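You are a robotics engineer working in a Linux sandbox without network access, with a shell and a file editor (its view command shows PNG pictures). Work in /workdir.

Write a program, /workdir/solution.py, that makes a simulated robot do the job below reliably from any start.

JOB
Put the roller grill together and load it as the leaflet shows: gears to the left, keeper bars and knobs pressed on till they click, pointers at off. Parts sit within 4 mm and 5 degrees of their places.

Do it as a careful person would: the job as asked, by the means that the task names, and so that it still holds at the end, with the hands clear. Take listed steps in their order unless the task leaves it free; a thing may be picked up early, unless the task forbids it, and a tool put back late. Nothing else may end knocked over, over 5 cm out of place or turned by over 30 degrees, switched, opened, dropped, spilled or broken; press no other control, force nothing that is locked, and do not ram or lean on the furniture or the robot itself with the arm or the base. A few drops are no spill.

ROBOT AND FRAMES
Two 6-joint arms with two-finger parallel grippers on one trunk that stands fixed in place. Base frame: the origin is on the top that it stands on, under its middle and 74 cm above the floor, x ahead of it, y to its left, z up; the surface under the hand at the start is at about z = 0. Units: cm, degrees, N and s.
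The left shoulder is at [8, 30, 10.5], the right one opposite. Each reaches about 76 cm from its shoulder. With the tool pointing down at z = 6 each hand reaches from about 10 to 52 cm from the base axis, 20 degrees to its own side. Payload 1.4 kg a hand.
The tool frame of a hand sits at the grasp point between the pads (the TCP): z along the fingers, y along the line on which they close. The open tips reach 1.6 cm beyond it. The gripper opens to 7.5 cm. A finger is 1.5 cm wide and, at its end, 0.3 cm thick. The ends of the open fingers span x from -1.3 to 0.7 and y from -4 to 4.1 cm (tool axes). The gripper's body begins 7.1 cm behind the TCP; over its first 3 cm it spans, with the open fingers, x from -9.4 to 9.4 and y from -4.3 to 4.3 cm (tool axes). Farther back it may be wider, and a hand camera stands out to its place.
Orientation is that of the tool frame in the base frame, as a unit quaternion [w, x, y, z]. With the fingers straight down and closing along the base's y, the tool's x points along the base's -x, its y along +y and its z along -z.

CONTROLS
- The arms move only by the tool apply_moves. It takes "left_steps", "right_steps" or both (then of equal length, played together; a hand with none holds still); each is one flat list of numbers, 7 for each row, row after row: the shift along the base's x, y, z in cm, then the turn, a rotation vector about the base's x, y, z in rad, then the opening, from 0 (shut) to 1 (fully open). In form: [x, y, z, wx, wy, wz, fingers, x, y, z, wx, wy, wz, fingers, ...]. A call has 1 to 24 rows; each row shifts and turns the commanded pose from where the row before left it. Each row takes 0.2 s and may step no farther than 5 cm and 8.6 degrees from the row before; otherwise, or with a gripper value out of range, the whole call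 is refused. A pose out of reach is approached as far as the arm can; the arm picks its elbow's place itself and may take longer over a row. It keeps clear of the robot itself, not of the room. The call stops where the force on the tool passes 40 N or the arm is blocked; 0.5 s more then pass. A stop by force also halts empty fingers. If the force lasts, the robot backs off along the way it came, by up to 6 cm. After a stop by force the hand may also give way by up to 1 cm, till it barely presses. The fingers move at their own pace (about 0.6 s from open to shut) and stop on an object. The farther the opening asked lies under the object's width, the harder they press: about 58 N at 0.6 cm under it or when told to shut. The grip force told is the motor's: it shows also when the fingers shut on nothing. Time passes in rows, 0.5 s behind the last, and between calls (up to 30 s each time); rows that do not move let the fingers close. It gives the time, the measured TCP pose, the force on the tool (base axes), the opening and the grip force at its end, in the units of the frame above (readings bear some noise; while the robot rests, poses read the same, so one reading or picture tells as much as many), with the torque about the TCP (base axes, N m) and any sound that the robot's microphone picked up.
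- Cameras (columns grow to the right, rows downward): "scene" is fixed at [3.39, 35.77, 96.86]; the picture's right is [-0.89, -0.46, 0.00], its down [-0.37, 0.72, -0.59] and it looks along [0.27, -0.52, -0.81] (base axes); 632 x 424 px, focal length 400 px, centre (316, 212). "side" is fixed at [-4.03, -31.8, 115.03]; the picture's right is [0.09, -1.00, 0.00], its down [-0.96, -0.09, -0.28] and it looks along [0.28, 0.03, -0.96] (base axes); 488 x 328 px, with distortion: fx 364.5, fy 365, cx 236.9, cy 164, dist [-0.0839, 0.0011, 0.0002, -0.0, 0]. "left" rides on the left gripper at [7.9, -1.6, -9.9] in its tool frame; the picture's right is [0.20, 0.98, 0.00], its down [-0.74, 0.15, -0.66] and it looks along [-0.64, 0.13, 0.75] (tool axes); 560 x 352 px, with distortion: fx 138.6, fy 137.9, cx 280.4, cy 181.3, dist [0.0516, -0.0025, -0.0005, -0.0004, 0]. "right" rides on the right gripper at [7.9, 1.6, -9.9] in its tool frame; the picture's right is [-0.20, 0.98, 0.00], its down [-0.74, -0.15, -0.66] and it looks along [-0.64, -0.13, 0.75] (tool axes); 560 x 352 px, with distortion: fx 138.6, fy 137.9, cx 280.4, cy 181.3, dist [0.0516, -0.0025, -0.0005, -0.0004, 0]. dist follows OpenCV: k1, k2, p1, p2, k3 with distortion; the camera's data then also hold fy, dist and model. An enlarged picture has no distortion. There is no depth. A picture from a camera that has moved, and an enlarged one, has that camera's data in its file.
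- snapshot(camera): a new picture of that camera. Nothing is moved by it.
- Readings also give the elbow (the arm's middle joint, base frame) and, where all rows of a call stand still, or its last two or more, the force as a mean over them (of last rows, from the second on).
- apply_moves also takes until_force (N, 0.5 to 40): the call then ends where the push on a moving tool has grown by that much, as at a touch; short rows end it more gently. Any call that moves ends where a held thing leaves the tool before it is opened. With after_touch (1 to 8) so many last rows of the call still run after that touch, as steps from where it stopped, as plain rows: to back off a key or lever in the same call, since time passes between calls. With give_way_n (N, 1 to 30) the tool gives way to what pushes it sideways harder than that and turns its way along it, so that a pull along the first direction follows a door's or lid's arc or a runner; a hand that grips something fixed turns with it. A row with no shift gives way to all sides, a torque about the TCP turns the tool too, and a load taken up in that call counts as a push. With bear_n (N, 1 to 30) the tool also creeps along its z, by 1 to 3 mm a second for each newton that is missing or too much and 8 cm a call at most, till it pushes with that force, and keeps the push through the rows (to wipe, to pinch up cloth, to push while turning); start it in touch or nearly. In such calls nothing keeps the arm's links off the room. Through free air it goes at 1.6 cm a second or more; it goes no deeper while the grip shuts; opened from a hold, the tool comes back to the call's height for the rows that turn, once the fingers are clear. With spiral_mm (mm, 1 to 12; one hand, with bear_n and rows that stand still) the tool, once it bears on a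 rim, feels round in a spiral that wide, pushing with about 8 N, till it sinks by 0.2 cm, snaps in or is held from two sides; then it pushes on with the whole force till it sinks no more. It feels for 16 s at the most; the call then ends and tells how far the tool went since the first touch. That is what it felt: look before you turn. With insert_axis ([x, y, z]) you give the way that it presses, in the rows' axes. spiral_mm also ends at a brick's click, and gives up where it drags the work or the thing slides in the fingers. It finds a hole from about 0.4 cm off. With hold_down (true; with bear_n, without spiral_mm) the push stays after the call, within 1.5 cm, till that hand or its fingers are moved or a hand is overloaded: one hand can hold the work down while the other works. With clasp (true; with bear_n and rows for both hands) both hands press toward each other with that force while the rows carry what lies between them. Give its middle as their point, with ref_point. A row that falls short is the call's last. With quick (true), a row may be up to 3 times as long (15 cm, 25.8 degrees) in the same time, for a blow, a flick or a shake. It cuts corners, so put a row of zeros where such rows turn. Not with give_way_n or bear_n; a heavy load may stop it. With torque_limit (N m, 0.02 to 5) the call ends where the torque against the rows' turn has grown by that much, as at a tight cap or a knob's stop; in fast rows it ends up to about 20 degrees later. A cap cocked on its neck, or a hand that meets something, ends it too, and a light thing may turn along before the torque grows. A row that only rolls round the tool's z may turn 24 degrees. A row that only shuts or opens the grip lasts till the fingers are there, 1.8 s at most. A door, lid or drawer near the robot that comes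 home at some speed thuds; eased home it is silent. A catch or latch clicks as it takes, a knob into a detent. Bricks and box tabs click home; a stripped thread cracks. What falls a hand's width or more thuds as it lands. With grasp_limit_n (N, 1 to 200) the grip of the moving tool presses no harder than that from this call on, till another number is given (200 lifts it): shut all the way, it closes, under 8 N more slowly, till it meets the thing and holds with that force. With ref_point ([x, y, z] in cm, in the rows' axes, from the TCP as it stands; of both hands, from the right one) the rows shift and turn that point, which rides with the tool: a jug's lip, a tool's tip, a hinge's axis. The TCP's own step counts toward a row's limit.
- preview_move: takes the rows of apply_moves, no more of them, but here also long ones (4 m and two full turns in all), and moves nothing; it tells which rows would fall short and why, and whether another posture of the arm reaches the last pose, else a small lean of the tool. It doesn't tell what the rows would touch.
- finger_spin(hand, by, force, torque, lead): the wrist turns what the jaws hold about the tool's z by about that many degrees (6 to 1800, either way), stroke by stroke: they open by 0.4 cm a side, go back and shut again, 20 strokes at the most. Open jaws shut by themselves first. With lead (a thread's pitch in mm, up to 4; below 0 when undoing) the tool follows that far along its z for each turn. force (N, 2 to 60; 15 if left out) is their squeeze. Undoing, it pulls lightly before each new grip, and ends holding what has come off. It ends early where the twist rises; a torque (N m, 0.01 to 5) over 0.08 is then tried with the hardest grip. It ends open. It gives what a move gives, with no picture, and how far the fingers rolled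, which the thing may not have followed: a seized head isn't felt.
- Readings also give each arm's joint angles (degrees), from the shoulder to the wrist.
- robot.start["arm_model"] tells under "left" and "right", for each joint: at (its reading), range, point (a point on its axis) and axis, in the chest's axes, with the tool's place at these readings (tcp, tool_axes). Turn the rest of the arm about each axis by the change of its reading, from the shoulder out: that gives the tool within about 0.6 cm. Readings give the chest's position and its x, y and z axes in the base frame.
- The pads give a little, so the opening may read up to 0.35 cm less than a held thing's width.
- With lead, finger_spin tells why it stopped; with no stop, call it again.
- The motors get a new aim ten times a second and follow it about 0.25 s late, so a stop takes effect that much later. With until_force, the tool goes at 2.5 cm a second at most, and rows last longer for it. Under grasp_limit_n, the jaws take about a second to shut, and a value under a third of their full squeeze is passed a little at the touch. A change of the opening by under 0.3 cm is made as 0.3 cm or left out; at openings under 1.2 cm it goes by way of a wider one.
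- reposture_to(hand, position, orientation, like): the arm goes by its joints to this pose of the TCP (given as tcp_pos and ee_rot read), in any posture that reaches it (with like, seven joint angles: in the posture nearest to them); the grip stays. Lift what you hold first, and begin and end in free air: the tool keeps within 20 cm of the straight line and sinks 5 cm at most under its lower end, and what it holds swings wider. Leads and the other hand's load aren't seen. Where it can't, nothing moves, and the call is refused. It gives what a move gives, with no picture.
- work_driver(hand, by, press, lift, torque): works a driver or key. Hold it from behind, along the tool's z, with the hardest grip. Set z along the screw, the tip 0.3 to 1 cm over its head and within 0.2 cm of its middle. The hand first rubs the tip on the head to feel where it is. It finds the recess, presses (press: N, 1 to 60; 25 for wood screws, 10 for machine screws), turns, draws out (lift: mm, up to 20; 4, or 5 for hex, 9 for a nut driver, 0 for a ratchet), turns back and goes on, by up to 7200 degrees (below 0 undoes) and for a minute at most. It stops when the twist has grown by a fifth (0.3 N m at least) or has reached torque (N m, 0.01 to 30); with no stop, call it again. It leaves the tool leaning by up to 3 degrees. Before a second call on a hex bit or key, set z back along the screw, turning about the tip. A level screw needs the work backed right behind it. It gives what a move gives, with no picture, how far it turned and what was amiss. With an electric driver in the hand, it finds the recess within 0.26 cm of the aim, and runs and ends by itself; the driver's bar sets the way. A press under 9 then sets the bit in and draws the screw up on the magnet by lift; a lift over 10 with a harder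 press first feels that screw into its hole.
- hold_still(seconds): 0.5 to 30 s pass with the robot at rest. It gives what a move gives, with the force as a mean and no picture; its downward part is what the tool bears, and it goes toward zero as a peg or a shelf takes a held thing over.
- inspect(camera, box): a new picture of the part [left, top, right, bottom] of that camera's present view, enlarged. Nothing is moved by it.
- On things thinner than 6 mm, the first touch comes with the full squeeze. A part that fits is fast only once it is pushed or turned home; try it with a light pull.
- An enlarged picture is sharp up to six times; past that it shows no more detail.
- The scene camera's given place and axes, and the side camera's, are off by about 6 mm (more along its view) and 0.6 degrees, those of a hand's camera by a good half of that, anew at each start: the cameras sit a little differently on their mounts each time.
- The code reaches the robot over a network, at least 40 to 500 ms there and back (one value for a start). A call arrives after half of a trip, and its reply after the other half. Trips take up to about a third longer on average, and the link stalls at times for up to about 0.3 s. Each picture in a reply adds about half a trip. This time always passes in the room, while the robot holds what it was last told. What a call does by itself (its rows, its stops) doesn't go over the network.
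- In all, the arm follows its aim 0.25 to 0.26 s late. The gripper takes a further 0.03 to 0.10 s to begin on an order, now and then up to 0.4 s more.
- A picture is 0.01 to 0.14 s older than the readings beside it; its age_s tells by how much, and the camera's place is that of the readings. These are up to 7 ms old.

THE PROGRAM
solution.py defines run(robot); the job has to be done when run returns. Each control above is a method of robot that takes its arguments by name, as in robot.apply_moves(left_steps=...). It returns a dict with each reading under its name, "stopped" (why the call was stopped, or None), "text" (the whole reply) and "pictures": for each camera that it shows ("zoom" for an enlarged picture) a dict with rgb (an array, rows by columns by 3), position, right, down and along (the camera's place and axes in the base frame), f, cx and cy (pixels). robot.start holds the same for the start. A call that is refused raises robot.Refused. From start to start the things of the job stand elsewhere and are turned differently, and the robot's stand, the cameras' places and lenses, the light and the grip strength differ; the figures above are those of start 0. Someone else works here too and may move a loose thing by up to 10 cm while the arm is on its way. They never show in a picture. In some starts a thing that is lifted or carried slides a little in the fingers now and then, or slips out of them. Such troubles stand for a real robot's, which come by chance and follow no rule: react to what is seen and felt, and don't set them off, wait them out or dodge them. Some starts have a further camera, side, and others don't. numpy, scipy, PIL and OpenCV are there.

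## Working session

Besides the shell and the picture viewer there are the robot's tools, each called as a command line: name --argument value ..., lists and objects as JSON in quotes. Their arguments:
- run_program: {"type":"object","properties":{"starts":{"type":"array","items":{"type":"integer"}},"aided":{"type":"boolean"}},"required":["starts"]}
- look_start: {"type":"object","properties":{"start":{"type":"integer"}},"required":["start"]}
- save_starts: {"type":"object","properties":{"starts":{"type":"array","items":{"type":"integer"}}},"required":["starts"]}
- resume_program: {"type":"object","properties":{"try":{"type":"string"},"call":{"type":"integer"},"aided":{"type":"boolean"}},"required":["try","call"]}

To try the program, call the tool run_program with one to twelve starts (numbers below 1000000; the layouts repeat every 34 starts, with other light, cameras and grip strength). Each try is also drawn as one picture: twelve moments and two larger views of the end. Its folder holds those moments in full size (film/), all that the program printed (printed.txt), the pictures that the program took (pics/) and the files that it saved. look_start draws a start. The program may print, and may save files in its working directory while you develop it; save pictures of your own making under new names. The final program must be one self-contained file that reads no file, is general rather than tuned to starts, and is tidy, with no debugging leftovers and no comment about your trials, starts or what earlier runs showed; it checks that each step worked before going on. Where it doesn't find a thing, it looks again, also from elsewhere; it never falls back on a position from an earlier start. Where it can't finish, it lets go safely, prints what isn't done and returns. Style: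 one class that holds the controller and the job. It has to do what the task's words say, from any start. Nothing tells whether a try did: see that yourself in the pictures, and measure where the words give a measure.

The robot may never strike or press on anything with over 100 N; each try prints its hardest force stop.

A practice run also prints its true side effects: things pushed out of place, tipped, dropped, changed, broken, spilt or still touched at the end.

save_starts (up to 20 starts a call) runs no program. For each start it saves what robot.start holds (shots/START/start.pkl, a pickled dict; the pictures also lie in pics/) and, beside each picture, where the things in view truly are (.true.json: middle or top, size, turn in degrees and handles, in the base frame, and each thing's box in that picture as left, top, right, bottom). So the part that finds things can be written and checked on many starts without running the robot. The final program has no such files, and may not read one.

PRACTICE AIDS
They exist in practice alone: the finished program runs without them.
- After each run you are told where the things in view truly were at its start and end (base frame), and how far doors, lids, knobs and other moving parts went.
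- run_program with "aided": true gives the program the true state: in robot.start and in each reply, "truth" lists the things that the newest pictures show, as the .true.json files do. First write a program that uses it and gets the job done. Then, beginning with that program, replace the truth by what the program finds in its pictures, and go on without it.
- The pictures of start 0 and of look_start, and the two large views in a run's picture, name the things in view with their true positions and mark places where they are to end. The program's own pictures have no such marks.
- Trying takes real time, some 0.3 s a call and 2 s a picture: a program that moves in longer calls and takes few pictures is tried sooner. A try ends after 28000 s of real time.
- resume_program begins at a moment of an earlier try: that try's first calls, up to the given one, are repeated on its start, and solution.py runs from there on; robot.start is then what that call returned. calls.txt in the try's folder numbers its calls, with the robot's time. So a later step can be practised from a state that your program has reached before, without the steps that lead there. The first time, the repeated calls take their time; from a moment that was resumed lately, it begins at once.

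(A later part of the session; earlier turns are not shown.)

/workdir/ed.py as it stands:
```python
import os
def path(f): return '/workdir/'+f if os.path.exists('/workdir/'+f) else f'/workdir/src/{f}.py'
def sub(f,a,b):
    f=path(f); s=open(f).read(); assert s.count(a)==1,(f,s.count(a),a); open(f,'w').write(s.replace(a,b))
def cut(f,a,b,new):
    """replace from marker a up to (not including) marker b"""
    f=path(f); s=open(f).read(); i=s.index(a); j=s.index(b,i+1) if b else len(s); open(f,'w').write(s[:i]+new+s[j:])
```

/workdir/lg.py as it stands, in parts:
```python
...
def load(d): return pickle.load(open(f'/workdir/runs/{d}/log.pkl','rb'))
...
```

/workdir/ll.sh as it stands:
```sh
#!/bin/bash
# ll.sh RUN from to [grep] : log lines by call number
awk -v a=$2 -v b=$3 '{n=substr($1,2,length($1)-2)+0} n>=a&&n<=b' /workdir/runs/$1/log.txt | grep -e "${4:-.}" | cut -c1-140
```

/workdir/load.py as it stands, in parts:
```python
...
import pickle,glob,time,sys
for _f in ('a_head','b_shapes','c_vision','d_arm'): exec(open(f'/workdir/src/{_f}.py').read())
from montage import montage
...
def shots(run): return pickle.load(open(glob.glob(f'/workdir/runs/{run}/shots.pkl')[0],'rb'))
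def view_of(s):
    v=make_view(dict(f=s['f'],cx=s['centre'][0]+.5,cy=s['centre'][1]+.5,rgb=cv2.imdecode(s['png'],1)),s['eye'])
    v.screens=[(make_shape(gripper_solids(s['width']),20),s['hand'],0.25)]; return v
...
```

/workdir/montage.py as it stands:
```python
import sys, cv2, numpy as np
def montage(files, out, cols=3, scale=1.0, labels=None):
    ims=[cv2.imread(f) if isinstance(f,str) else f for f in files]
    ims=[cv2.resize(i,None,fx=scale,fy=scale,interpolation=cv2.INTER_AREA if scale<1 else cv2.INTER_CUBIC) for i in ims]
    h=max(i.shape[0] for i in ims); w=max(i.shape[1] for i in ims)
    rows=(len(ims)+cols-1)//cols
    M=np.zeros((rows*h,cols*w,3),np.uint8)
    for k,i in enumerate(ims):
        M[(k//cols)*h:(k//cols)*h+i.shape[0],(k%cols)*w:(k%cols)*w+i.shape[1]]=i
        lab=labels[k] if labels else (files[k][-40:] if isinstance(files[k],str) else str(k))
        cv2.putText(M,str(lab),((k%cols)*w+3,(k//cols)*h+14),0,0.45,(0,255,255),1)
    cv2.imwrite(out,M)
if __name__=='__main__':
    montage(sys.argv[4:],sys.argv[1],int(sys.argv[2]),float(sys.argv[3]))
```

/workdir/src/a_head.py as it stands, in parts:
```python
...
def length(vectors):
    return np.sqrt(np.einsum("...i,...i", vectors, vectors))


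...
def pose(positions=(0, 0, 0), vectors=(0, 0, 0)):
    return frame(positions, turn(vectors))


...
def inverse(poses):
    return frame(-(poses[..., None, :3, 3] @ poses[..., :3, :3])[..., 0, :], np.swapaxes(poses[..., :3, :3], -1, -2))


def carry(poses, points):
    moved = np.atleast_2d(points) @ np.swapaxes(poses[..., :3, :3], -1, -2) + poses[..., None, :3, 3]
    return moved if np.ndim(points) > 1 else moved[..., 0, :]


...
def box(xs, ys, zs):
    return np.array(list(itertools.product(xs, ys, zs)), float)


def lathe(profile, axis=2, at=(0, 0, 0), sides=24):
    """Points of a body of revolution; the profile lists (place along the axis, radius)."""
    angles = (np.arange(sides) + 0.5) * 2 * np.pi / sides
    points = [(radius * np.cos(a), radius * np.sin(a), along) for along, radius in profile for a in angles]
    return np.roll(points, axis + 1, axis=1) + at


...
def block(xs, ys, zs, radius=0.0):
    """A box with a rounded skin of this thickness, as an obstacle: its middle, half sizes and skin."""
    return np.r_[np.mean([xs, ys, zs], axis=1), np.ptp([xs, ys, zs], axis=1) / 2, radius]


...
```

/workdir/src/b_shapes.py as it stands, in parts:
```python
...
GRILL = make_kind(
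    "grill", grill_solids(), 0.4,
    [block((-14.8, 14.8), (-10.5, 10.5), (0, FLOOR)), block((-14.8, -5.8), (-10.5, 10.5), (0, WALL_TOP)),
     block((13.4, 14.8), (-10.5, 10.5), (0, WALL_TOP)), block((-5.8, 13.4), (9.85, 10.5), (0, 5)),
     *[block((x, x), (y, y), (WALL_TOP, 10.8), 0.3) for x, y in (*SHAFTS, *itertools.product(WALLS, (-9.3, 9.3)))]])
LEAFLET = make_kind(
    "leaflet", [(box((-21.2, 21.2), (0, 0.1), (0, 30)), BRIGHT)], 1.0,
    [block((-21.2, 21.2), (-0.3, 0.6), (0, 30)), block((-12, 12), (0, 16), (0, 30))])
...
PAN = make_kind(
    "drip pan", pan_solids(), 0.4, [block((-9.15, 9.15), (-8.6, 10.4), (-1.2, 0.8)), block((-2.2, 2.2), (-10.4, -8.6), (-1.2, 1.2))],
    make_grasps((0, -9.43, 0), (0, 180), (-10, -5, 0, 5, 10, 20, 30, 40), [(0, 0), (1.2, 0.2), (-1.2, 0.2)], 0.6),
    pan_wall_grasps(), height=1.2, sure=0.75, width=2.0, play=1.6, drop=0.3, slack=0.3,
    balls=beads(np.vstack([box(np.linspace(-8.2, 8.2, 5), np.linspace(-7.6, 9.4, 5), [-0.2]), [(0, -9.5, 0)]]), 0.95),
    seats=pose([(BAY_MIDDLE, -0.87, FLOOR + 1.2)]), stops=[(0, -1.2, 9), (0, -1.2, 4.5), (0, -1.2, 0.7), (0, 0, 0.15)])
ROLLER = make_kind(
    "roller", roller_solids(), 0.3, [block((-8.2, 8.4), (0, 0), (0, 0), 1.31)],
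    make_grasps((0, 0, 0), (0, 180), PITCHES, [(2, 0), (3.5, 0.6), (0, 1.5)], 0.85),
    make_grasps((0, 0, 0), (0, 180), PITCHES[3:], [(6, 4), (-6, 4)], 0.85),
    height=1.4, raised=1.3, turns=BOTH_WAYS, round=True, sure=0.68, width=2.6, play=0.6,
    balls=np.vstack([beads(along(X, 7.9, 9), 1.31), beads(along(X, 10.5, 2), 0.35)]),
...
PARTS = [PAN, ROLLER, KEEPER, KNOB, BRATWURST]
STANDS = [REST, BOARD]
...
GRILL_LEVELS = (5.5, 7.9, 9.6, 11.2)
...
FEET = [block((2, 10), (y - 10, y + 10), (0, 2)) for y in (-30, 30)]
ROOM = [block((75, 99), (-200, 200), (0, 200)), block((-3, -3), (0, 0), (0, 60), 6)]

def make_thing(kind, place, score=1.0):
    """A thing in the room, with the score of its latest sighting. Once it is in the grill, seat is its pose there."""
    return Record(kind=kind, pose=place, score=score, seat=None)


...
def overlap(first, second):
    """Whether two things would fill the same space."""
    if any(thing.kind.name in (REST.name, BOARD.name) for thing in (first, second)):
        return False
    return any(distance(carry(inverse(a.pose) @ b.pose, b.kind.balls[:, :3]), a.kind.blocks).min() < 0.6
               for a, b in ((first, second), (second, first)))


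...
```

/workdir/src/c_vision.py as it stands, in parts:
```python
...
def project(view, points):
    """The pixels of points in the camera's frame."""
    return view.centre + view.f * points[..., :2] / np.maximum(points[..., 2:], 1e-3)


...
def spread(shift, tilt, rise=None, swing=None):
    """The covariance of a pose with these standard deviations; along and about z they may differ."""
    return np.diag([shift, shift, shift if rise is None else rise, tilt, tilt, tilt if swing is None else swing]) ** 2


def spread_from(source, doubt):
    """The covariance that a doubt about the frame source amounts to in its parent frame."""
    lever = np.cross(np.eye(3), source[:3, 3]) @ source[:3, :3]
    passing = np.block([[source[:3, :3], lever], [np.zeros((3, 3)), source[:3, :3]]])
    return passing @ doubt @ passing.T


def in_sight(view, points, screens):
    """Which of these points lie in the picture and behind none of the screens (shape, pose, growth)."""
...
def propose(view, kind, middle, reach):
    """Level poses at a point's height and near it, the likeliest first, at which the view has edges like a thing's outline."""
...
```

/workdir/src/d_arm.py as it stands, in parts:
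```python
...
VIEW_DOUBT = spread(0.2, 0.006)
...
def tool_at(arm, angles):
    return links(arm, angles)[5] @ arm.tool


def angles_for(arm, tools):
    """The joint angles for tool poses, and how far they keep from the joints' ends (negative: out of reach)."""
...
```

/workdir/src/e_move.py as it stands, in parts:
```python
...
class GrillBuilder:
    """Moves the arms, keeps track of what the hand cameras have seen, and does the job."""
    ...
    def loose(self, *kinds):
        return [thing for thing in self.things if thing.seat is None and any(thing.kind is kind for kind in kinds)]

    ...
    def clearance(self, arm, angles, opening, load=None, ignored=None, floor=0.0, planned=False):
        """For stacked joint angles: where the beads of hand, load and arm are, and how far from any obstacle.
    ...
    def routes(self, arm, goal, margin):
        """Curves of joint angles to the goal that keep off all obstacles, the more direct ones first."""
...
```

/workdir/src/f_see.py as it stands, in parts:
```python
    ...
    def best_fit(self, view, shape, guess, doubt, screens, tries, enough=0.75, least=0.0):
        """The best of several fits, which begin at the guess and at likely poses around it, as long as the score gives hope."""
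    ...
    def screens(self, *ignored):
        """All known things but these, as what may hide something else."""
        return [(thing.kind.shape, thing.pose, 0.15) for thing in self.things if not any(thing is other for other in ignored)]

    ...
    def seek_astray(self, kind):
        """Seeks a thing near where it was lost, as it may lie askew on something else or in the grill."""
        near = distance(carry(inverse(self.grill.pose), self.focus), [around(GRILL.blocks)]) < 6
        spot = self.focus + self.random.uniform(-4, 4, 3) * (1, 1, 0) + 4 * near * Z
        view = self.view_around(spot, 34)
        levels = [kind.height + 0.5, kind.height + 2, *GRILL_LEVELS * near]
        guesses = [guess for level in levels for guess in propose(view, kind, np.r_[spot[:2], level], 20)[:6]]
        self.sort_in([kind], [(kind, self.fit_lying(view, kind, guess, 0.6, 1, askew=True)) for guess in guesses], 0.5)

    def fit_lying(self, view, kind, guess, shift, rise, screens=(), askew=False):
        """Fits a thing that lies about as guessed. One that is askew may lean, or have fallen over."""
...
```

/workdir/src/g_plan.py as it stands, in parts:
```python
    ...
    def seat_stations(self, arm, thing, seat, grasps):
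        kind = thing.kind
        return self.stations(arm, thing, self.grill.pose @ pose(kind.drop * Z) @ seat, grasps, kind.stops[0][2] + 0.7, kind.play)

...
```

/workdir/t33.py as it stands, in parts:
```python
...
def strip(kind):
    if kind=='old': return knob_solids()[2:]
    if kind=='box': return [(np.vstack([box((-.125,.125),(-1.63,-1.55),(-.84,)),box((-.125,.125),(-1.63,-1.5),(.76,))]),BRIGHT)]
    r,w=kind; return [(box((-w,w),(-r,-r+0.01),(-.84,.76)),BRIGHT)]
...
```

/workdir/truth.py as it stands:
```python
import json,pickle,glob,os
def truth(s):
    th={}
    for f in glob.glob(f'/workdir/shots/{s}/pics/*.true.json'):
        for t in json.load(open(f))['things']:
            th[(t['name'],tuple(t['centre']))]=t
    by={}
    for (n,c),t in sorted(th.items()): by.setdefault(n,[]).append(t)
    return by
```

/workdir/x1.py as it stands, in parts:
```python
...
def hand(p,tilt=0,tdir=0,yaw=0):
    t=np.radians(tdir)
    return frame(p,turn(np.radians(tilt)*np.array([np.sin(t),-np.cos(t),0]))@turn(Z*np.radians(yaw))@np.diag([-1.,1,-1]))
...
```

```bash
cd /workdir; tail -4 runs/037_start27/log.txt | cut -c1-160; for n in 26 27 28 29 30 31 32 33; do echo "== $n"; grep -h "SETBACK\|STOP\|INJECT\|GIVEUP\|astray v" runs/037_start$n/log.txt | cut -c1-125; done
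```

```text
                                                   ~~~~~~~~~~~~~^~~~~~
TypeError: can't multiply sequence by non-int of type 'numpy.bool'

[156] END 371.80 cpu 74.27
== 26
[440] INJECT keeper bar [41.91 -30.95 13.41 0.6 -0.3 -87.6] in grill frame [22.27 0.83 13.26]
[444] SETBACK in mount : the keeper bar slipped out of the fingers @ mount present hover travel travel drive send
[449] SETBACK in bring : the keeper bar slipped out of the fingers @ 
[510] INJECT knob [48.8 7.8 13.88 4.5 -1 -113.3] in grill frame [-16.46 8.86 13.98]
[514] SETBACK in mount : the knob slipped out of the fingers @ mount present hover travel travel drive send
[521] SETBACK in bring : the knob slipped out of the fingers @ 
    try: super().seek_astray(kind); SHOTS[-1].update(tag='astray',spot=self.focus,kind=kind.name); say(f'astray v{len(SHOTS)-
== 27
[102] INJECT drip pan [40.53 -12.27 20.34 7.9 -3.4 -86.2] in grill frame [7.43 0.17 20.34]
[106] SETBACK in mount : the drip pan slipped out of the fingers @ mount present hover travel travel drive send
[112] SETBACK in bring : the drip pan slipped out of the fingers @ 
    try: super().seek_astray(kind); SHOTS[-1].update(tag='astray',spot=self.focus,kind=kind.name); say(f'astray v{len(SHOTS)-
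== 28
[151] INJECT drip pan [38.58 3 16.41 0.9 0.3 -86.7] in grill frame [3.86 -0.7 16.41]
[155] SETBACK in mount : the drip pan slipped out of the fingers @ mount present hover travel travel drive send
[164] SETBACK in bring : the drip pan slipped out of the fingers @ 
[198] SETBACK in bring : no hand can get the drip pan to its place @ fetch approach plan plan
[350] INJECT roller [44.97 30.34 21.19 10.2 -3.1 -83.3] in grill frame [-23.36 6.41 21.15]
[354] SETBACK in mount : the roller slipped out of the fingers @ mount present hover travel travel drive send
[358] SETBACK in bring : the roller slipped out of the fingers @ 
    try: super().seek_astray(kind); SHOTS[-1].update(tag='astray',spot=self.focus,kind=kind.name); say(f'astray v{len(SHOTS)-
== 29
[128] INJECT drip pan [30.88 -33.23 7.81 -1.7 -0.8 -86.5] in grill frame [-2.86 24.98 7.81]
[132] SETBACK in bring : the drip pan slipped out of the fingers @ fetch lay_down hover travel travel drive send
[352] INJECT roller [26.42 -4.18 16.73 -0.4 0.4 176.6] in grill frame [3.65 -3.68 16.52]
[356] SETBACK in mount : the roller slipped out of the fingers @ mount present hover travel travel drive send
[364] SETBACK in bring : the roller slipped out of the fingers @ 
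    try: super().seek_astray(kind); SHOTS[-1].update(tag='astray',spot=self.focus,kind=kind.name); say(f'astray v{len(SHOTS)-
== 30
[108] INJECT drip pan [31.57 -31.92 21.36 6.3 -22 -95] in grill frame [16.14 -2.44 21.36]
[112] SETBACK in mount : the drip pan slipped out of the fingers @ mount present hover travel travel drive send
[118] SETBACK in bring : the drip pan slipped out of the fingers @ 
    try: super().seek_astray(kind); SHOTS[-1].update(tag='astray',spot=self.focus,kind=kind.name); say(f'astray v{len(SHOTS)-
== 31
[122] INJECT drip pan [23.88 -8.17 5.51 -1.5 2.3 80.9] in grill frame [28.94 -12.71 5.51]
[126] SETBACK in bring : the drip pan slipped out of the fingers @ fetch lay_down hover travel travel drive send
[168] STOP stopped in row 1 (left hand): the force on the tool passed its limit at 40 N (the readings are from after the stop
[177] SETBACK in bring : the drip pan isn't where it was seen @ fetch approach sight_loose sight_loose
[199] SETBACK in mount : there is no free way for the left arm @ mount present hover travel travel
[200] SETBACK in look_from_above : there is no free way for the left arm @ park travel travel
[200] SETBACK in bring : there is no free way for the left arm @ find_grill find_grill look_near look_from_above park travel 
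[200] SETBACK in recover : there is no free way for the left arm @ lay_aside lay_down hover travel travel
[200] GIVEUP drip pan there is no free way for the left arm
[200] SETBACK in lay_aside : there is no free way for the left arm @ lay_down hover travel travel
[200] SETBACK in park : there is no free way for the left arm @ travel travel
== 32
[100] INJECT drip pan [37.79 -26.45 18.37 0.7 -4.8 -85.2] in grill frame [6.34 -0.79 18.37]
[104] SETBACK in mount : the drip pan slipped out of the fingers @ mount present hover travel travel drive send
[108] SETBACK in bring : the drip pan slipped out of the fingers @ 
    try: super().seek_astray(kind); SHOTS[-1].update(tag='astray',spot=self.focus,kind=kind.name); say(f'astray v{len(SHOTS)-
== 33
[127] INJECT drip pan [27.85 -38.41 11.69 -1 -15.1 -81.4] in grill frame [30.65 -7.23 11.69]
[131] SETBACK in bring : the drip pan slipped out of the fingers @ fetch lay_down hover travel travel drive send
[517] SETBACK in mount : the keeper bar didn't click @ mount press
[584] INJECT knob [55.77 29.58 7.26 -9.2 3.9 -156.8] in grill frame [-37.09 22.19 7.3]
[588] SETBACK in mount : the knob slipped out of the fingers @ mount present hover travel travel drive send
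[595] SETBACK in bring : the knob slipped out of the fingers @ 
    try: super().seek_astray(kind); SHOTS[-1].update(tag='astray',spot=self.focus,kind=kind.name); say(f'astray v{len(SHOTS)-
```

```bash
cd /workdir; sed -i 's/\*GRILL_LEVELS \* near\]/*(GRILL_LEVELS if near else ())]/' src/f_see.py
python - <<'E'
exec(open('/workdir/load.py').read())
ims=[];labs=[]
for n in (26,27,28,29,30,31,32,33):
    S=shots(f'037_start{n}'); s=S[-1] if n!=31 else [s for s in S if s['tag']=='survey'][-1]
    ims.append(cv2.imdecode(s['png'],1)[:,:,::-1].copy()); labs.append(f"{n}:{s['call']}")
montage(ims,'/workdir/m.png',3,1,labs)
E
```

```text
(no output)
```

View /workdir/m.png

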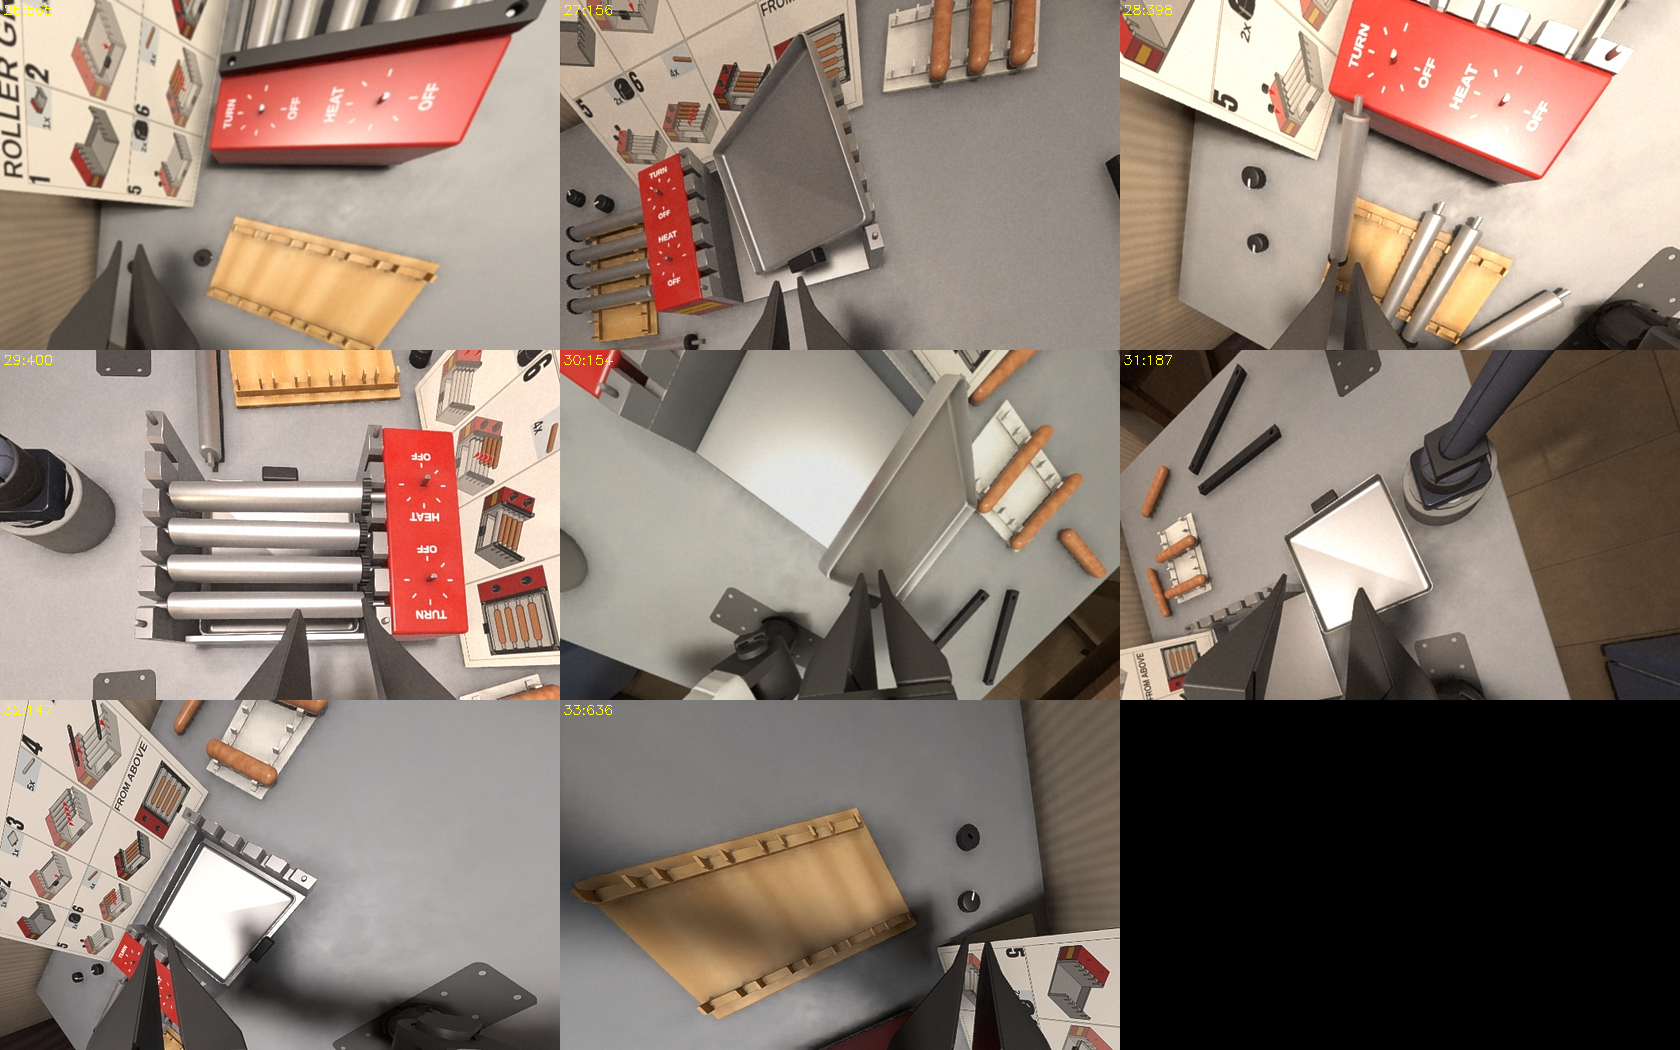

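```bash
cd /workdir; python - <<'E'
import re
for run,c in (('030_start1',524),('030_start2',154),('030_start2',741),('030_start5',696),('031_start14',467),('031_start15',162),('031_start16',95)):
    T={int(l.split()[0]):(float(l.split()[1]),l.split()[3]) for l in open(f'/workdir/runs/{run}/calls.txt') if l[0].isdigit()}
    L=[l for l in open(f'/workdir/runs/{run}/log.txt') if l[0]=='[' and l[1].isdigit()]
    n=lambda l:int(l[1:l.index(']')])
    g=[n(l) for l in L if 'fingers 0.00' in l and n(l)<c][-1]
    st=[l for l in L if 'STOP' in l and g<n(l)<=c]
    pl=[l for l in L if 'PLAN' in l and n(l)<c][-1]; nx=[l for l in L if 'PLAN' in l and n(l)>c][:1]
    print(run,pl.strip()[:80]); print('    ',' '.join(f'{T[k][0]-T[g][0]:.1f}{T[k][1][0]}' for k in range(g,c+1)),st[0][:40].strip() if st else '', '->',nx[0].strip()[:60] if nx else '')
E
```

```text
030_start1 [506] PLAN knob left 9.04 [63.8 36 1.3 94] relay [11 9.9 1 -66]
     0.0a 2.1a 2.3i 3.4p 8.4a 13.3a 13.5i 17.4a [524] STOP stopped in row 14 (left hand) -> [556] PLAN knob left 0.79 [10.3 10.6 1 -17]
030_start2 [141] PLAN drip pan right 8.36 [26.8 -28.4 1.1 -90] relay [14 -4.5 1.2 170]
     0.0a 2.1a 2.3i 9.3p 11.4a [154] STOP stopped in row 6 (right hand) -> [172] PLAN drip pan right 4.22 [27.9 -27.4 0.9 -94]
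030_start2 [725] PLAN bratwurst right 1.79 [52.3 -25.4 1.8 176]
     0.0a 2.2a 2.4i 3.2p 5.7a [741] STOP stopped in row 8 (right hand) -> [757] PLAN bratwurst right 1.75 [51.5 -38.6 1.6 176]
030_start5 [683] PLAN bratwurst right 1.61 [52 -32.3 2 1]
     0.0a 2.6a [696] STOP stopped in row 7 (right hand) -> [705] PLAN bratwurst right 2.63 [52.5 -32.6 1.8 1]
031_start14 [452] PLAN keeper bar right 4.63 [25.4 -35 0.6 104] relay [17 -0.7 0.7 -156]
     0.0a 2.1a 2.2i 2.9p 5.3a [467] STOP stopped in row 8 (right hand) -> [488] PLAN keeper bar left 6.94 [42.4 18.1 9.3 0] relay [17 
031_start15 [149] PLAN drip pan right 0.96 [28.7 -46.1 1.2 -90]
     0.0a 2.1a 2.2i 3.4p 6.5a [162] STOP stopped in row 12 (right hand -> [177] PLAN drip pan right 12.07 [38.4 -24.6 2.7 92]
031_start16 [80] PLAN drip pan right 3.50 [27.7 -27.5 0.8 -93]
     0.0a 2.2a [95] STOP stopped in row 7 (right hand): -> [113] PLAN drip pan right 3.97 [27.8 -27.1 0.8 -93]
```

```bash
cd /workdir; cat > t44.py <<'E'
from mock import *
from load import shots,view_of,brief
ALLK={k.name:k for k in (*PARTS,*STANDS,GRILL,LEAFLET)}
CASES=[('037_start27',PAN,(39.8,-10.2,8.7)),('037_start28',ROLLER,(45,30.9,6)),('037_start29',ROLLER,(26,-4.7,9.2)),('037_start30',PAN,(30.9,-35.9,7.2)),('037_start32',PAN,(37.5,-23.4,2.4)),('031_start15',PAN,(34.2,-59.6,2.6))]
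def world(s):
    c=GrillBuilder.__new__(GrillBuilder); c.random=np.random.default_rng(0); c.ghosts=[]
    c.things=[Record(kind=ALLK[n],pose=p,seat=seat,score=0.8) for n,p,seat in s['things']]; c.grill=c.things[0]; return c
if __name__=='__main__':
  lean=float(sys.argv[1]); tries=int(sys.argv[2])
  for run,kind,true in CASES:
    S=shots(run); ss=[S[-1],[s for s in S if s['tag']=='survey'][-7]] if run<'032' or 1 else []
    if run[:3]=='031': ss=[s for s in S if s['tag']=='survey' and s['call']>160][:1]
    for s in ss:
        c=world(s); c.things=[t for t in c.things if t.kind is not kind or t.seat is not None or kind is not PAN]; v=view_of(s); v.screens+=c.screens(*c.loose(*PARTS,*STANDS)); t0=time.time()
        true_=carry(s['gauge'],np.array(true)); spot=true_+(3,-4,0); out=[]
        for level in (kind.height+.5,kind.height+2,*GRILL_LEVELS):
            for g in propose(v,kind,np.r_[spot[:2],level],20)[:6]:
                d=spread(0.6,lean,1,0.6/length(kind.shape.corners).max())+spread_from(inverse(g)@v.eye,VIEW_DOUBT)
                f=c.best_fit(v,kind.shape,g,d,(),tries,0.8,0.4); t=make_thing(kind,f.pose)
                if f.share>.5: out.append((f.score,length(f.pose[:3,3]-true_),f.share,any(overlap(t,o) for o in c.loose(*PARTS))))
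        out.sort(reverse=True)
        good=[o for o in out if o[1]<2][:1]; bad=[o for o in out if o[1]>=2 and not o[3]][:3]
        print(run,kind.name[:6],s['call'],'true',*[f'{o[0]:.2f}/{o[1]:.1f}/{o[2]:.1f}' for o in good],'false',*[f'{o[0]:.2f}/{o[1]:.1f}/{o[2]:.1f}' for o in bad],f'{time.time()-t0:.0f}s')
E
python t44.py 0.1 5 & python t44.py 0.3 12 > /tmp/b.txt; wait; echo; cat /tmp/b.txt
```

```text
037_start27 drip p 156 true 0.71/1.6/0.8 false 0.66/2.7/0.8 0.66/5.8/0.5 0.65/3.9/0.6 9s
037_start27 drip p 120 true 0.49/1.8/0.8 false 0.73/5.4/0.8 0.70/2.7/0.9 0.70/7.0/0.6 10s
037_start28 roller 398 true false 0.68/12.4/0.7 0.67/12.6/0.9 0.67/11.7/0.8 10s
037_start28 roller 367 true 0.78/0.5/0.8 false 0.72/2.8/0.9 0.70/2.2/1.0 0.66/3.4/1.0 11s
037_start29 roller 400 true 0.79/0.3/0.8 false 0.70/14.5/0.6 0.70/14.6/0.6 0.69/16.6/0.7 10s
037_start29 roller 370 true 0.75/0.9/0.9 false 0.74/10.9/0.9 0.70/11.3/1.0 0.70/8.2/0.5 10s
037_start30 drip p 154 true false 0.64/15.9/0.6 0.63/17.4/0.8 0.62/13.6/0.9 8s
037_start30 drip p 124 true 0.63/1.3/0.8 false 0.66/7.3/0.8 0.66/7.3/0.8 0.64/8.1/0.8 8s
037_start32 drip p 147 true 0.84/0.1/0.8 false 0.77/5.2/0.8 0.77/8.7/0.7 0.77/3.3/0.8 7s
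037_start32 drip p 116 true 0.85/0.4/1.0 false 0.86/2.1/0.9 0.86/2.1/0.9 0.85/2.0/0.6 7s
031_start15 drip p 174 true 0.80/0.6/0.7 false 0.80/2.6/0.6 0.80/2.4/0.6 0.67/2.6/0.7 6s

037_start27 drip p 156 true 0.78/0.2/1.0 false 0.76/2.3/0.8 0.71/3.5/0.8 0.68/2.6/0.9 19s
037_start27 drip p 120 true false 0.75/7.1/0.6 0.73/5.5/0.7 0.72/6.0/0.7 18s
037_start28 roller 398 true false 0.69/12.4/0.7 0.68/12.6/1.0 0.63/16.0/0.7 18s
037_start28 roller 367 true 0.80/0.5/0.8 false 0.78/2.1/0.8 0.74/2.7/0.9 0.72/2.3/1.0 22s
037_start29 roller 400 true 0.80/0.3/0.8 false 0.68/14.7/0.6 0.67/17.4/0.5 0.67/16.8/0.8 14s
037_start29 roller 370 true 0.65/1.6/0.8 false 0.76/17.8/0.8 0.75/10.8/0.9 0.74/6.0/0.8 15s
037_start30 drip p 154 true false 0.67/15.5/0.6 0.65/15.6/0.8 0.64/17.5/0.8 14s
037_start30 drip p 124 true 0.78/0.4/1.0 false 0.66/7.3/0.8 0.65/7.9/0.7 0.63/7.2/0.8 15s
037_start32 drip p 147 true 0.84/0.1/0.8 false 0.81/2.1/0.7 0.80/7.4/0.7 0.79/3.2/0.7 12s
037_start32 drip p 116 true 0.86/1.8/0.6 false 0.86/2.1/0.8 0.86/2.1/0.9 0.86/2.1/0.9 11s
031_start15 drip p 174 true 0.84/2.0/0.6 false 0.80/2.7/0.6 0.74/2.1/0.7 0.70/2.9/0.7 8s
```

```bash
cd /workdir; ./ll.sh 037_start31 100 200 | grep -v "FOUND" | cut -c1-135 | head -50; sed -n 160,170p runs/037_start31/calls.txt | tr '\n' ';'
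```

```text
[107]  v25 first [0.85] [0.26 -0.19 0.73 0 0 0.2]
[107] PLAN drip pan right 6.45 [25 -7.2 1.1 87] relay [14 4.1 1.2 7]
[111]  v26 first [0.86] [-0.14 -0.13 -0.04 0 0 -0.3]
[112]   steer 1/0.4 [0.13 0.02 0.17 -0.2 0.3 0.5] z 5.30 F [-0 -0 0]
[113]  v27 drip p 0.85/0.69 [0.06 -0.02 -0.03 0.5 0.2 -0.1]
[114]   steer 1/0.2 [0.09 0.03 -0.03 -1.6 1.5 0.2] z 3.73 F [-1 -1 1]
[117]   steer 3/0.15 [0.15 0.15 -0.04 -0.2 0.5 0.1] z 1.99 F [1 2 1]
[118]   fingers 0.00 -> 2.07 60.10
[120]  v28 drip p 0.84/0.42 [0.13 -0.06 0.05 0.3 -0 0.4]
[122] INJECT drip pan [23.88 -8.17 5.51 -1.5 2.3 80.9] in grill frame [28.94 -12.71 5.51]
[123]   fingers 3.27 -> 3.28 0.10
[125]   fingers 0.00 -> 0.00 46.20
[126] SETBACK in bring : the drip pan slipped out of the fingers @ fetch lay_down hover travel travel drive send
[127]   fingers 1.00 -> 1.01 0.10
[134]  v29 grill 0.76/0.82 [-0.06 0.11 -0.06 0.3 -0 -0.3]
[134] GRILL moved [-0.06 0.03 0 0 0 -0.2]
[141] survey v30 [23 -8 0] missing [0, 0, 0, 0, 0, 0, 0]
[141] PLAN drip pan left 6.77 [23.9 -7.6 1 80] relay [14 4.1 1.2 20]
[150]  v31 first [0.85] [-0.45 -0.07 0.21 0 0 -0.4]
[151]   steer 1/0.4 [0.05 -0.1 -0.14 0.1 0.1 0.3] z 5.83 F [-3 5 -2]
[152]  v32 drip p 0.85/0.62 [0.06 0.03 0.08 0.1 0.5 0]
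[155]   steer 3/0.2 [0.12 -0.21 -0.07 1.5 1.6 -0.2] z 4.08 F [-2 4 -1]
[158]   steer 3/0.15 [0.15 -0.12 0.04 0.4 0.4 -0.1] z 2.22 F [0 0 0]
[159]   fingers 0.00 -> 2.07 60.00
[161]  v33 drip p 0.83/0.41 [-0.11 -0.05 0.03 -0 0.9 -0.1]
[164]  v34 drip p 0.84/0.41 [-0.03 -0.08 0.07 0.2 0.3 0.3]
[166]   steer 2/0.3 [-0.1 -1.1 0.67 -2.1 0.6 -0.4] z 4.30 F [2 -5 13]
[168] STOP stopped in row 1 (left hand): the force on the tool passed its limit at 40 N (the readings are from after the stop); the com
[169] SETTLE [0 0 0 0 0 0] time: 398.3|left_tcp_pos: [17.38, -5.17, 2.21]|left_ee_rot: [0.021, 0.984, 0.165
[170] SETTLE [0 0 0 0 0 0] time: 399.3|left_tcp_pos: [17.38, -5.17, 2.21]|left_ee_rot: [0.021, 0.984, 0.165
[170]   fingers 3.50 -> 3.55 0.30
[171] PLAN drip pan left 0.66 [14.2 3 2.5 20]
[177]  v35 first [] [0 0 0 0 0 0]
[177] SETBACK in bring : the drip pan isn't where it was seen @ fetch approach sight_loose sight_loose
[182]  v36 grill 0.79/0.93 [0.26 -0.47 -0.1 -0.5 -0.2 0.1]
[182] GRILL moved [0.16 -0.24 0 0 0 0.1]
[187] survey v37 [14 3 0] missing [0, 0, 0, 0, 0, 0, 0]
[187] PLAN drip pan left 0.62 [15.9 4.3 0.7 8]
[191]  v38 first [0.83] [-0.11 -0.11 0.29 0 0 -0.9]
[192]   steer 1/0.4 [-0.11 -0.16 -0.24 0.6 -0.1 -0.4] z 5.73 F [0 -0 1]
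[193]  v39 drip p 0.81/0.92 [-0 -0.05 0.09 -0.1 0.2 0.3]
[194]   steer 1/0.2 [-0.02 -0.07 -0.08 -0.1 -0.1 0.2] z 3.90 F [0 -0 2]
[196]   steer 2/0.15 [0.03 0.09 -0.04 -0.1 0.4 0.1] z 2.11 F [-0 1 5]
[197]   fingers 0.00 -> 2.07 60.30
[199]  v40 drip p 0.80/0.76 [-0.02 -0.02 -0.01 -0.3 0.1 0.4]
[199] MOUNT
[199] SETBACK in mount : there is no free way for the left arm @ mount present hover travel travel
[200] SETBACK in look_from_above : there is no free way for the left arm @ park travel travel
[200] SETBACK in bring : there is no free way for the left arm @ find_grill find_grill look_near look_from_above park travel travel
[200] SETBACK in recover : there is no free way for the left arm @ lay_aside lay_down hover travel travel
160 376.6 s apply_moves;161 376.9 s inspect;162 383.6 s preview_move;163 387.8 s apply_moves;164 388.1 s inspect;165 391.9 s apply_moves;166 393.2 s apply_moves;167 396.2 s apply_moves;168 397.4 s apply_moves;169 398.3 s reposture_to;170 399.3 s reposture_to;
```

View /workdir/runs/037_start31/film.png

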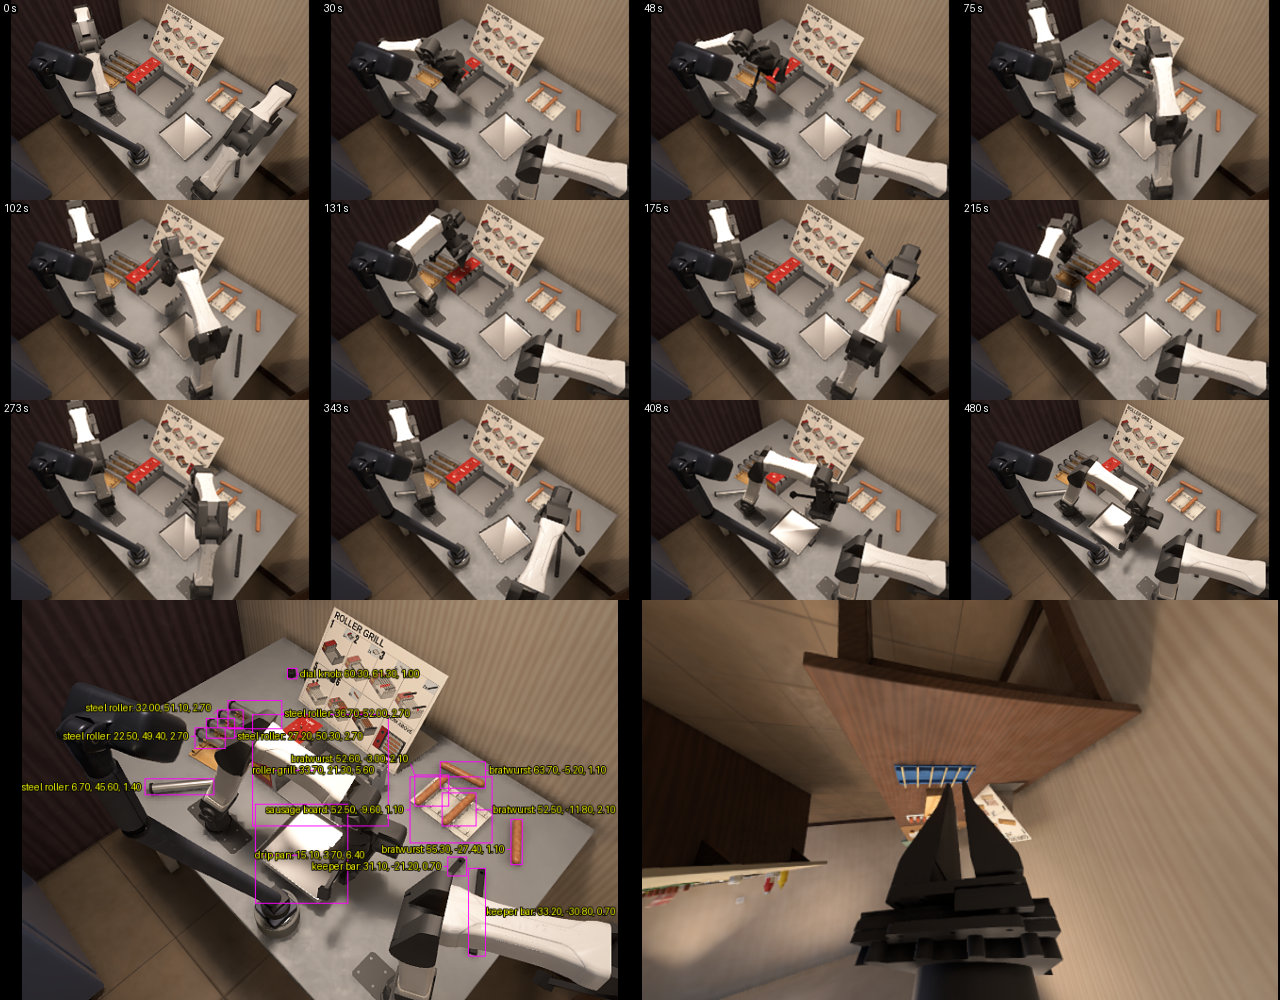

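```bash
cd /workdir; cat > t45.py <<'E'
exec(open('/workdir/load.py').read())
ims=[];labs=[]
for run,i in (('037_start31',37),('037_start31',30),('031_start18',1),('037_start29',-1),('031_start18',6),('037_start31',38)):
    s=shots(run)[i]; v=view_of(s); im=cv2.imdecode(s['png'],1)[:,:,::-1].copy()
    for cx,r,z,col in ((-3,6,0,(0,255,0)),(-3,6,10,(0,255,0)),(0,6,0,(0,0,255)),(0,6,10,(0,0,255))):
        P=lathe([(z,r)],at=(cx,0,0),sides=90); L=carry(inverse(v.eye),P)
        for u in project(v,L[L[:,2]>1]).astype(int): cv2.circle(im,tuple(map(int,u)),1,col,-1)
    ims.append(im); labs.append(f'{run}:{i}')
montage(ims,'/workdir/m.png',3,1,labs)
E
python t45.py
```

```text
(no output)
```

View /workdir/m.png

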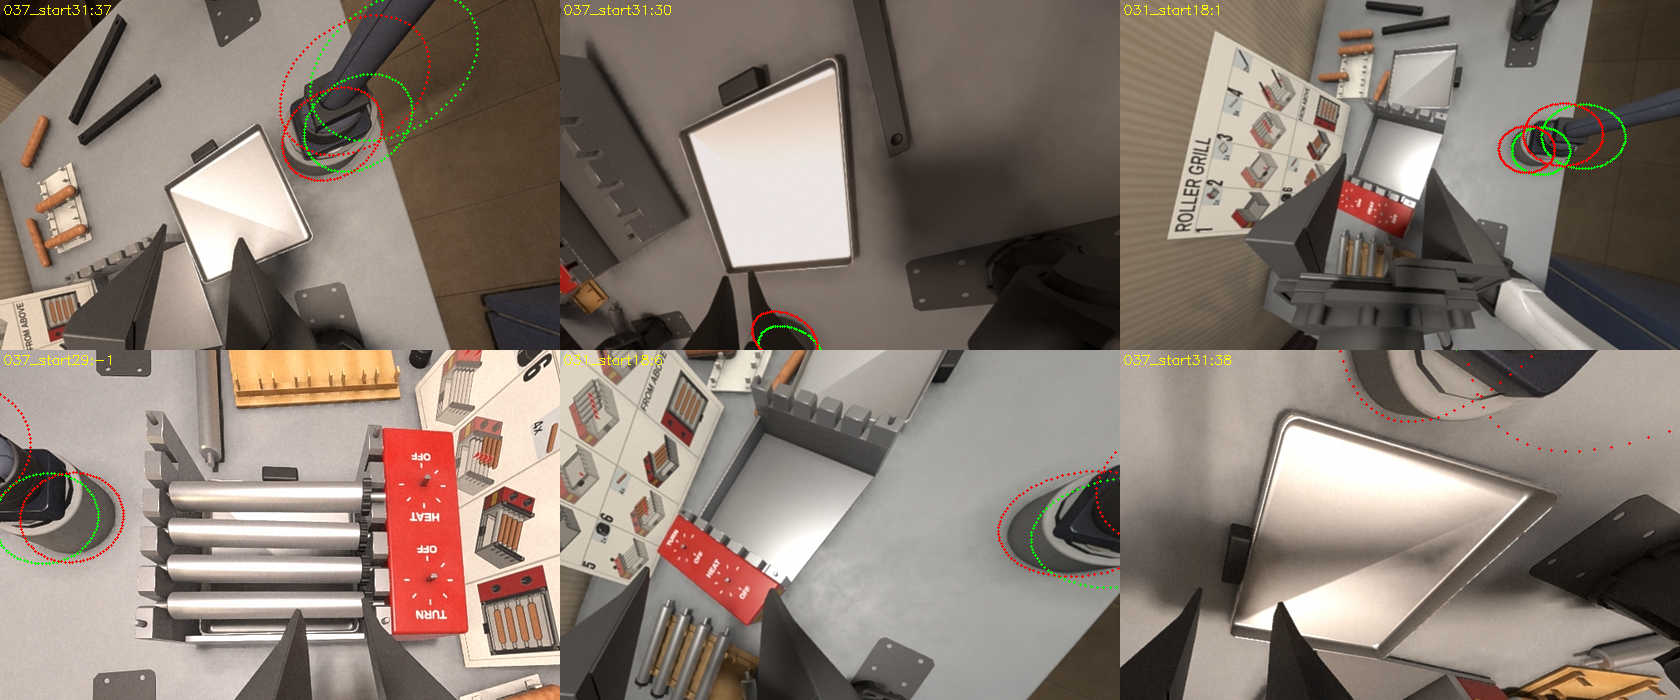

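```bash
cd /workdir; python - <<'E'
from ed import *
sub('b_shapes','block((-3, -3), (0, 0), (0, 60), 6)]','block((-3, -3), (0, 0), (0, 60), 6), block((0, 0), (0, 0), (0, 9), 5.7)]')
E
cat > replay.py <<'E'
from mock import *
from load import shots,view_of,brief
ALLK={k.name:k for k in (*PARTS,*STANDS,GRILL,LEAFLET)}
def replay(run,i,held=None):
    S=shots(run); s=S[i]; n=int(run.split('start')[1])
    c=GrillBuilder(Record(start=pickle.load(open(f'/workdir/shots/{n%34}/start.pkl','rb')))); c.unseen=[]
    c.things=[Record(kind=ALLK[n],pose=p,seat=seat,score=0.8) for n,p,seat in s['things']]; c.grill=c.things[0]
    leaf=[t for t in c.things if t.kind is LEAFLET]
    if leaf: c.table=block((-6,74),leaf[0].pose[1,3]+(-50,50),(-50,50))
    for a in c.arms:
        last=[t for t in S[:i+1 or None] if t['arm']==a.name][-1]
        a.offsets,a.mount=last['offsets'],last['mount']; a.shift=last['hand'][:3,3]-tool_at(a,last['angles'])[:3,3]
        a.angles=last['angles'] if last is s else a.parked; a.hand=tool_at(a,a.angles); a.width=a.opening=last['width']
    arm=[a for a in c.arms if a.name==s['arm']][0]
    if held:
        t=min(c.loose(held),key=lambda t:length(t.pose[:3,3]-arm.hand[:3,3])); t.grip=t.ideal=inverse(arm.hand)@t.pose; arm.load=t; arm.opening=0; t.origin=t.pose
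    return c,arm,s
E
python - <<'E'
from replay import *
ROOM.pop()
c,arm,s=replay('037_start31',40,PAN); print(np.degrees(arm.angles),np.degrees(arm.limits))
P,g=c.clearance(arm,arm.angles[None],0,arm.load); o=np.argsort(g[0])[:8]; print(len(g[0]),o,g[0,o],P[0,o])
for goal in (arm.parked,):
    print(c.clearance(arm,goal[None],0,arm.load)[1].min(),[len(list(c.routes(arm,goal,m))) for m in (3,1.2)])
seat=PAN.seats[0]; costs,tools=c.seat_stations(arm,arm.load,seat,inverse(arm.load.grip)[None]); q=angles_for(arm,pose(13.7*Z)@tools[0])[0]; print(costs,np.degrees(q),[len(list(c.routes(arm,q,m))) for m in (3,1.2)])
E
```

```text
[-70.1   24.75   1.9   63.28   4.4  -77.62] [[-173.  -88.  -62.  -88.  -88. -118.]
 [ 148.  118.   85.   88.   88.  118.]]
123 [107 108 109 105 100  95  90  85] [0.04 1.75 1.94 2.46 2.47 2.49 2.5  2.51] [[23.9   6.02  3.53]
 [23.35 10.24  3.59]
 [22.79 14.45  3.64]
 [25.01 -2.4   3.41]
 [20.95 -2.94  3.42]
 [16.89 -3.48  3.44]
 [12.82 -4.01  3.45]
 [ 8.76 -4.55  3.46]]
9.513007571325987 [0, 0]
[0.36] [-38.97  -7.45   9.88  84.46  -3.23  47.18] [0, 0]
```

```bash
cd /workdir; cat > t46.py <<'E'
from t44 import *
def agree(c,kind,views,found):
    """views[0] gave found"""
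    out=[]
    for k,(before,view) in enumerate(itertools.pairwise([*views,*views])):
        wide=k<len(views)-1
        doubt=spread(0.1,0.06 if wide else 0.015,0.1,0.02)+spread_from(inverse(found.pose)@before.eye,spread(0.2,0.006,1.3 if wide else 0.3))
        f=c.best_fit(view,kind.shape,found.pose,doubt,(),6 if wide else 1,0.78,0.4)
        if f.share>0.3: found=f
        if not wide: out.append(f)
    w=[f.share for f in out]
    return Record(pose=found.pose,score=np.average([f.score for f in out],weights=np.add(w,1e-6)),share=np.mean(w),all=[round(f.score,2) for f in out])
for run,kind,true in CASES[int(sys.argv[1])::2]:
    S=shots(run); sv=[s for s in S if s['tag']=='survey']
    ss=[S[-1],*sv[-7:]] if run[:3]!='031' else [s for s in sv if s['call']>160][:12]
    true_=carry(ss[0]['gauge'],np.array(true)); c=world(ss[0]); c.things=[t for t in c.things if t.kind is not kind or t.seat is not None or kind is not PAN]
    V=[view_of(s) for s in ss]
    for v in V: v.screens+=c.screens(*c.loose(*PARTS,*STANDS))
    V=[v for v in V if in_sight(v,true_+box((-4,4),(-4,4),[0]),[]).all()][:3]; t0=time.time(); spot=true_+(3,-4,0); cand=[]
    for i,v in enumerate(V):
        for level in (kind.height+.5,kind.height+2.5,6,9,11.2):
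            for g in propose(v,kind,np.r_[spot[:2],level],18)[:4]:
                d=spread(0.6,0.25,1.2,0.6/length(kind.shape.corners).max())+spread_from(inverse(g)@v.eye,VIEW_DOUBT)
                f=c.best_fit(v,kind.shape,g,d,(),8,0.8,0.4)
                if f.share>.5 and f.score>0.6 and not any(overlap(make_thing(kind,f.pose),o) for o in c.loose(*PARTS)): cand.append((f.score,i,f))
    cand.sort(key=lambda x:-x[0]); out=[agree(c,kind,V[i:]+V[:i],f) for _,i,f in cand[:30]]; out.sort(key=lambda f:-f.score)
    show=lambda L:[f'{f.score:.2f}/{length(f.pose[:3,3]-true_):.1f}/{f.share:.1f}{f.all}'.replace('np.float64','').replace(' ','') for f in L]
    print(run,kind.name[:6],len(V),'true',*show([f for f in out if length(f.pose[:3,3]-true_)<1.5][:1]),'false',*show([f for f in out if length(f.pose[:3,3]-true_)>=1.5][:2]),f'{time.time()-t0:.0f}s')
E
python t46.py 0 > /tmp/a.txt & python t46.py 1 > /tmp/b.txt; wait; cat /tmp/a.txt /tmp/b.txt | tr -d '()'
```

```text
037_start27 drip p 3 true 0.79/0.3/0.7[0.82,0.73,0.78] false 0.69/1.7/0.8[0.68,0.76,0.54] 0.64/5.6/0.4[0.67,0.65,0.58] 29s
037_start29 roller 3 true 0.77/0.5/0.8[0.8,0.79,0.72] false 0.70/11.1/0.3[0.79,0.67,0.59] 0.65/1.7/0.7[0.61,0.67,0.68] 30s
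037_start32 drip p 3 true 0.85/0.1/0.8[0.85,0.84,0.84] false 0.84/1.8/0.7[0.86,0.81,0.82] 0.84/1.8/0.6[0.86,0.78,0.83] 23s
037_start28 roller 3 true 0.78/0.4/0.9[0.81,0.76,0.76] false 0.65/2.3/0.8[0.61,0.68,0.67] 0.65/4.1/0.8[0.63,0.65,0.68] 32s
037_start30 drip p 3 true 0.70/0.9/0.9[0.64,0.73,0.74] false 0.65/2.3/0.9[0.78,0.53,0.61] 0.64/2.2/0.9[0.74,0.52,0.62] 26s
031_start15 drip p 3 true 0.53/1.4/0.8[0.43,0.5,0.68] false 0.80/1.5/0.9[0.78,0.8,0.81] 0.70/2.2/0.9[0.69,0.71,0.7] 22s
```

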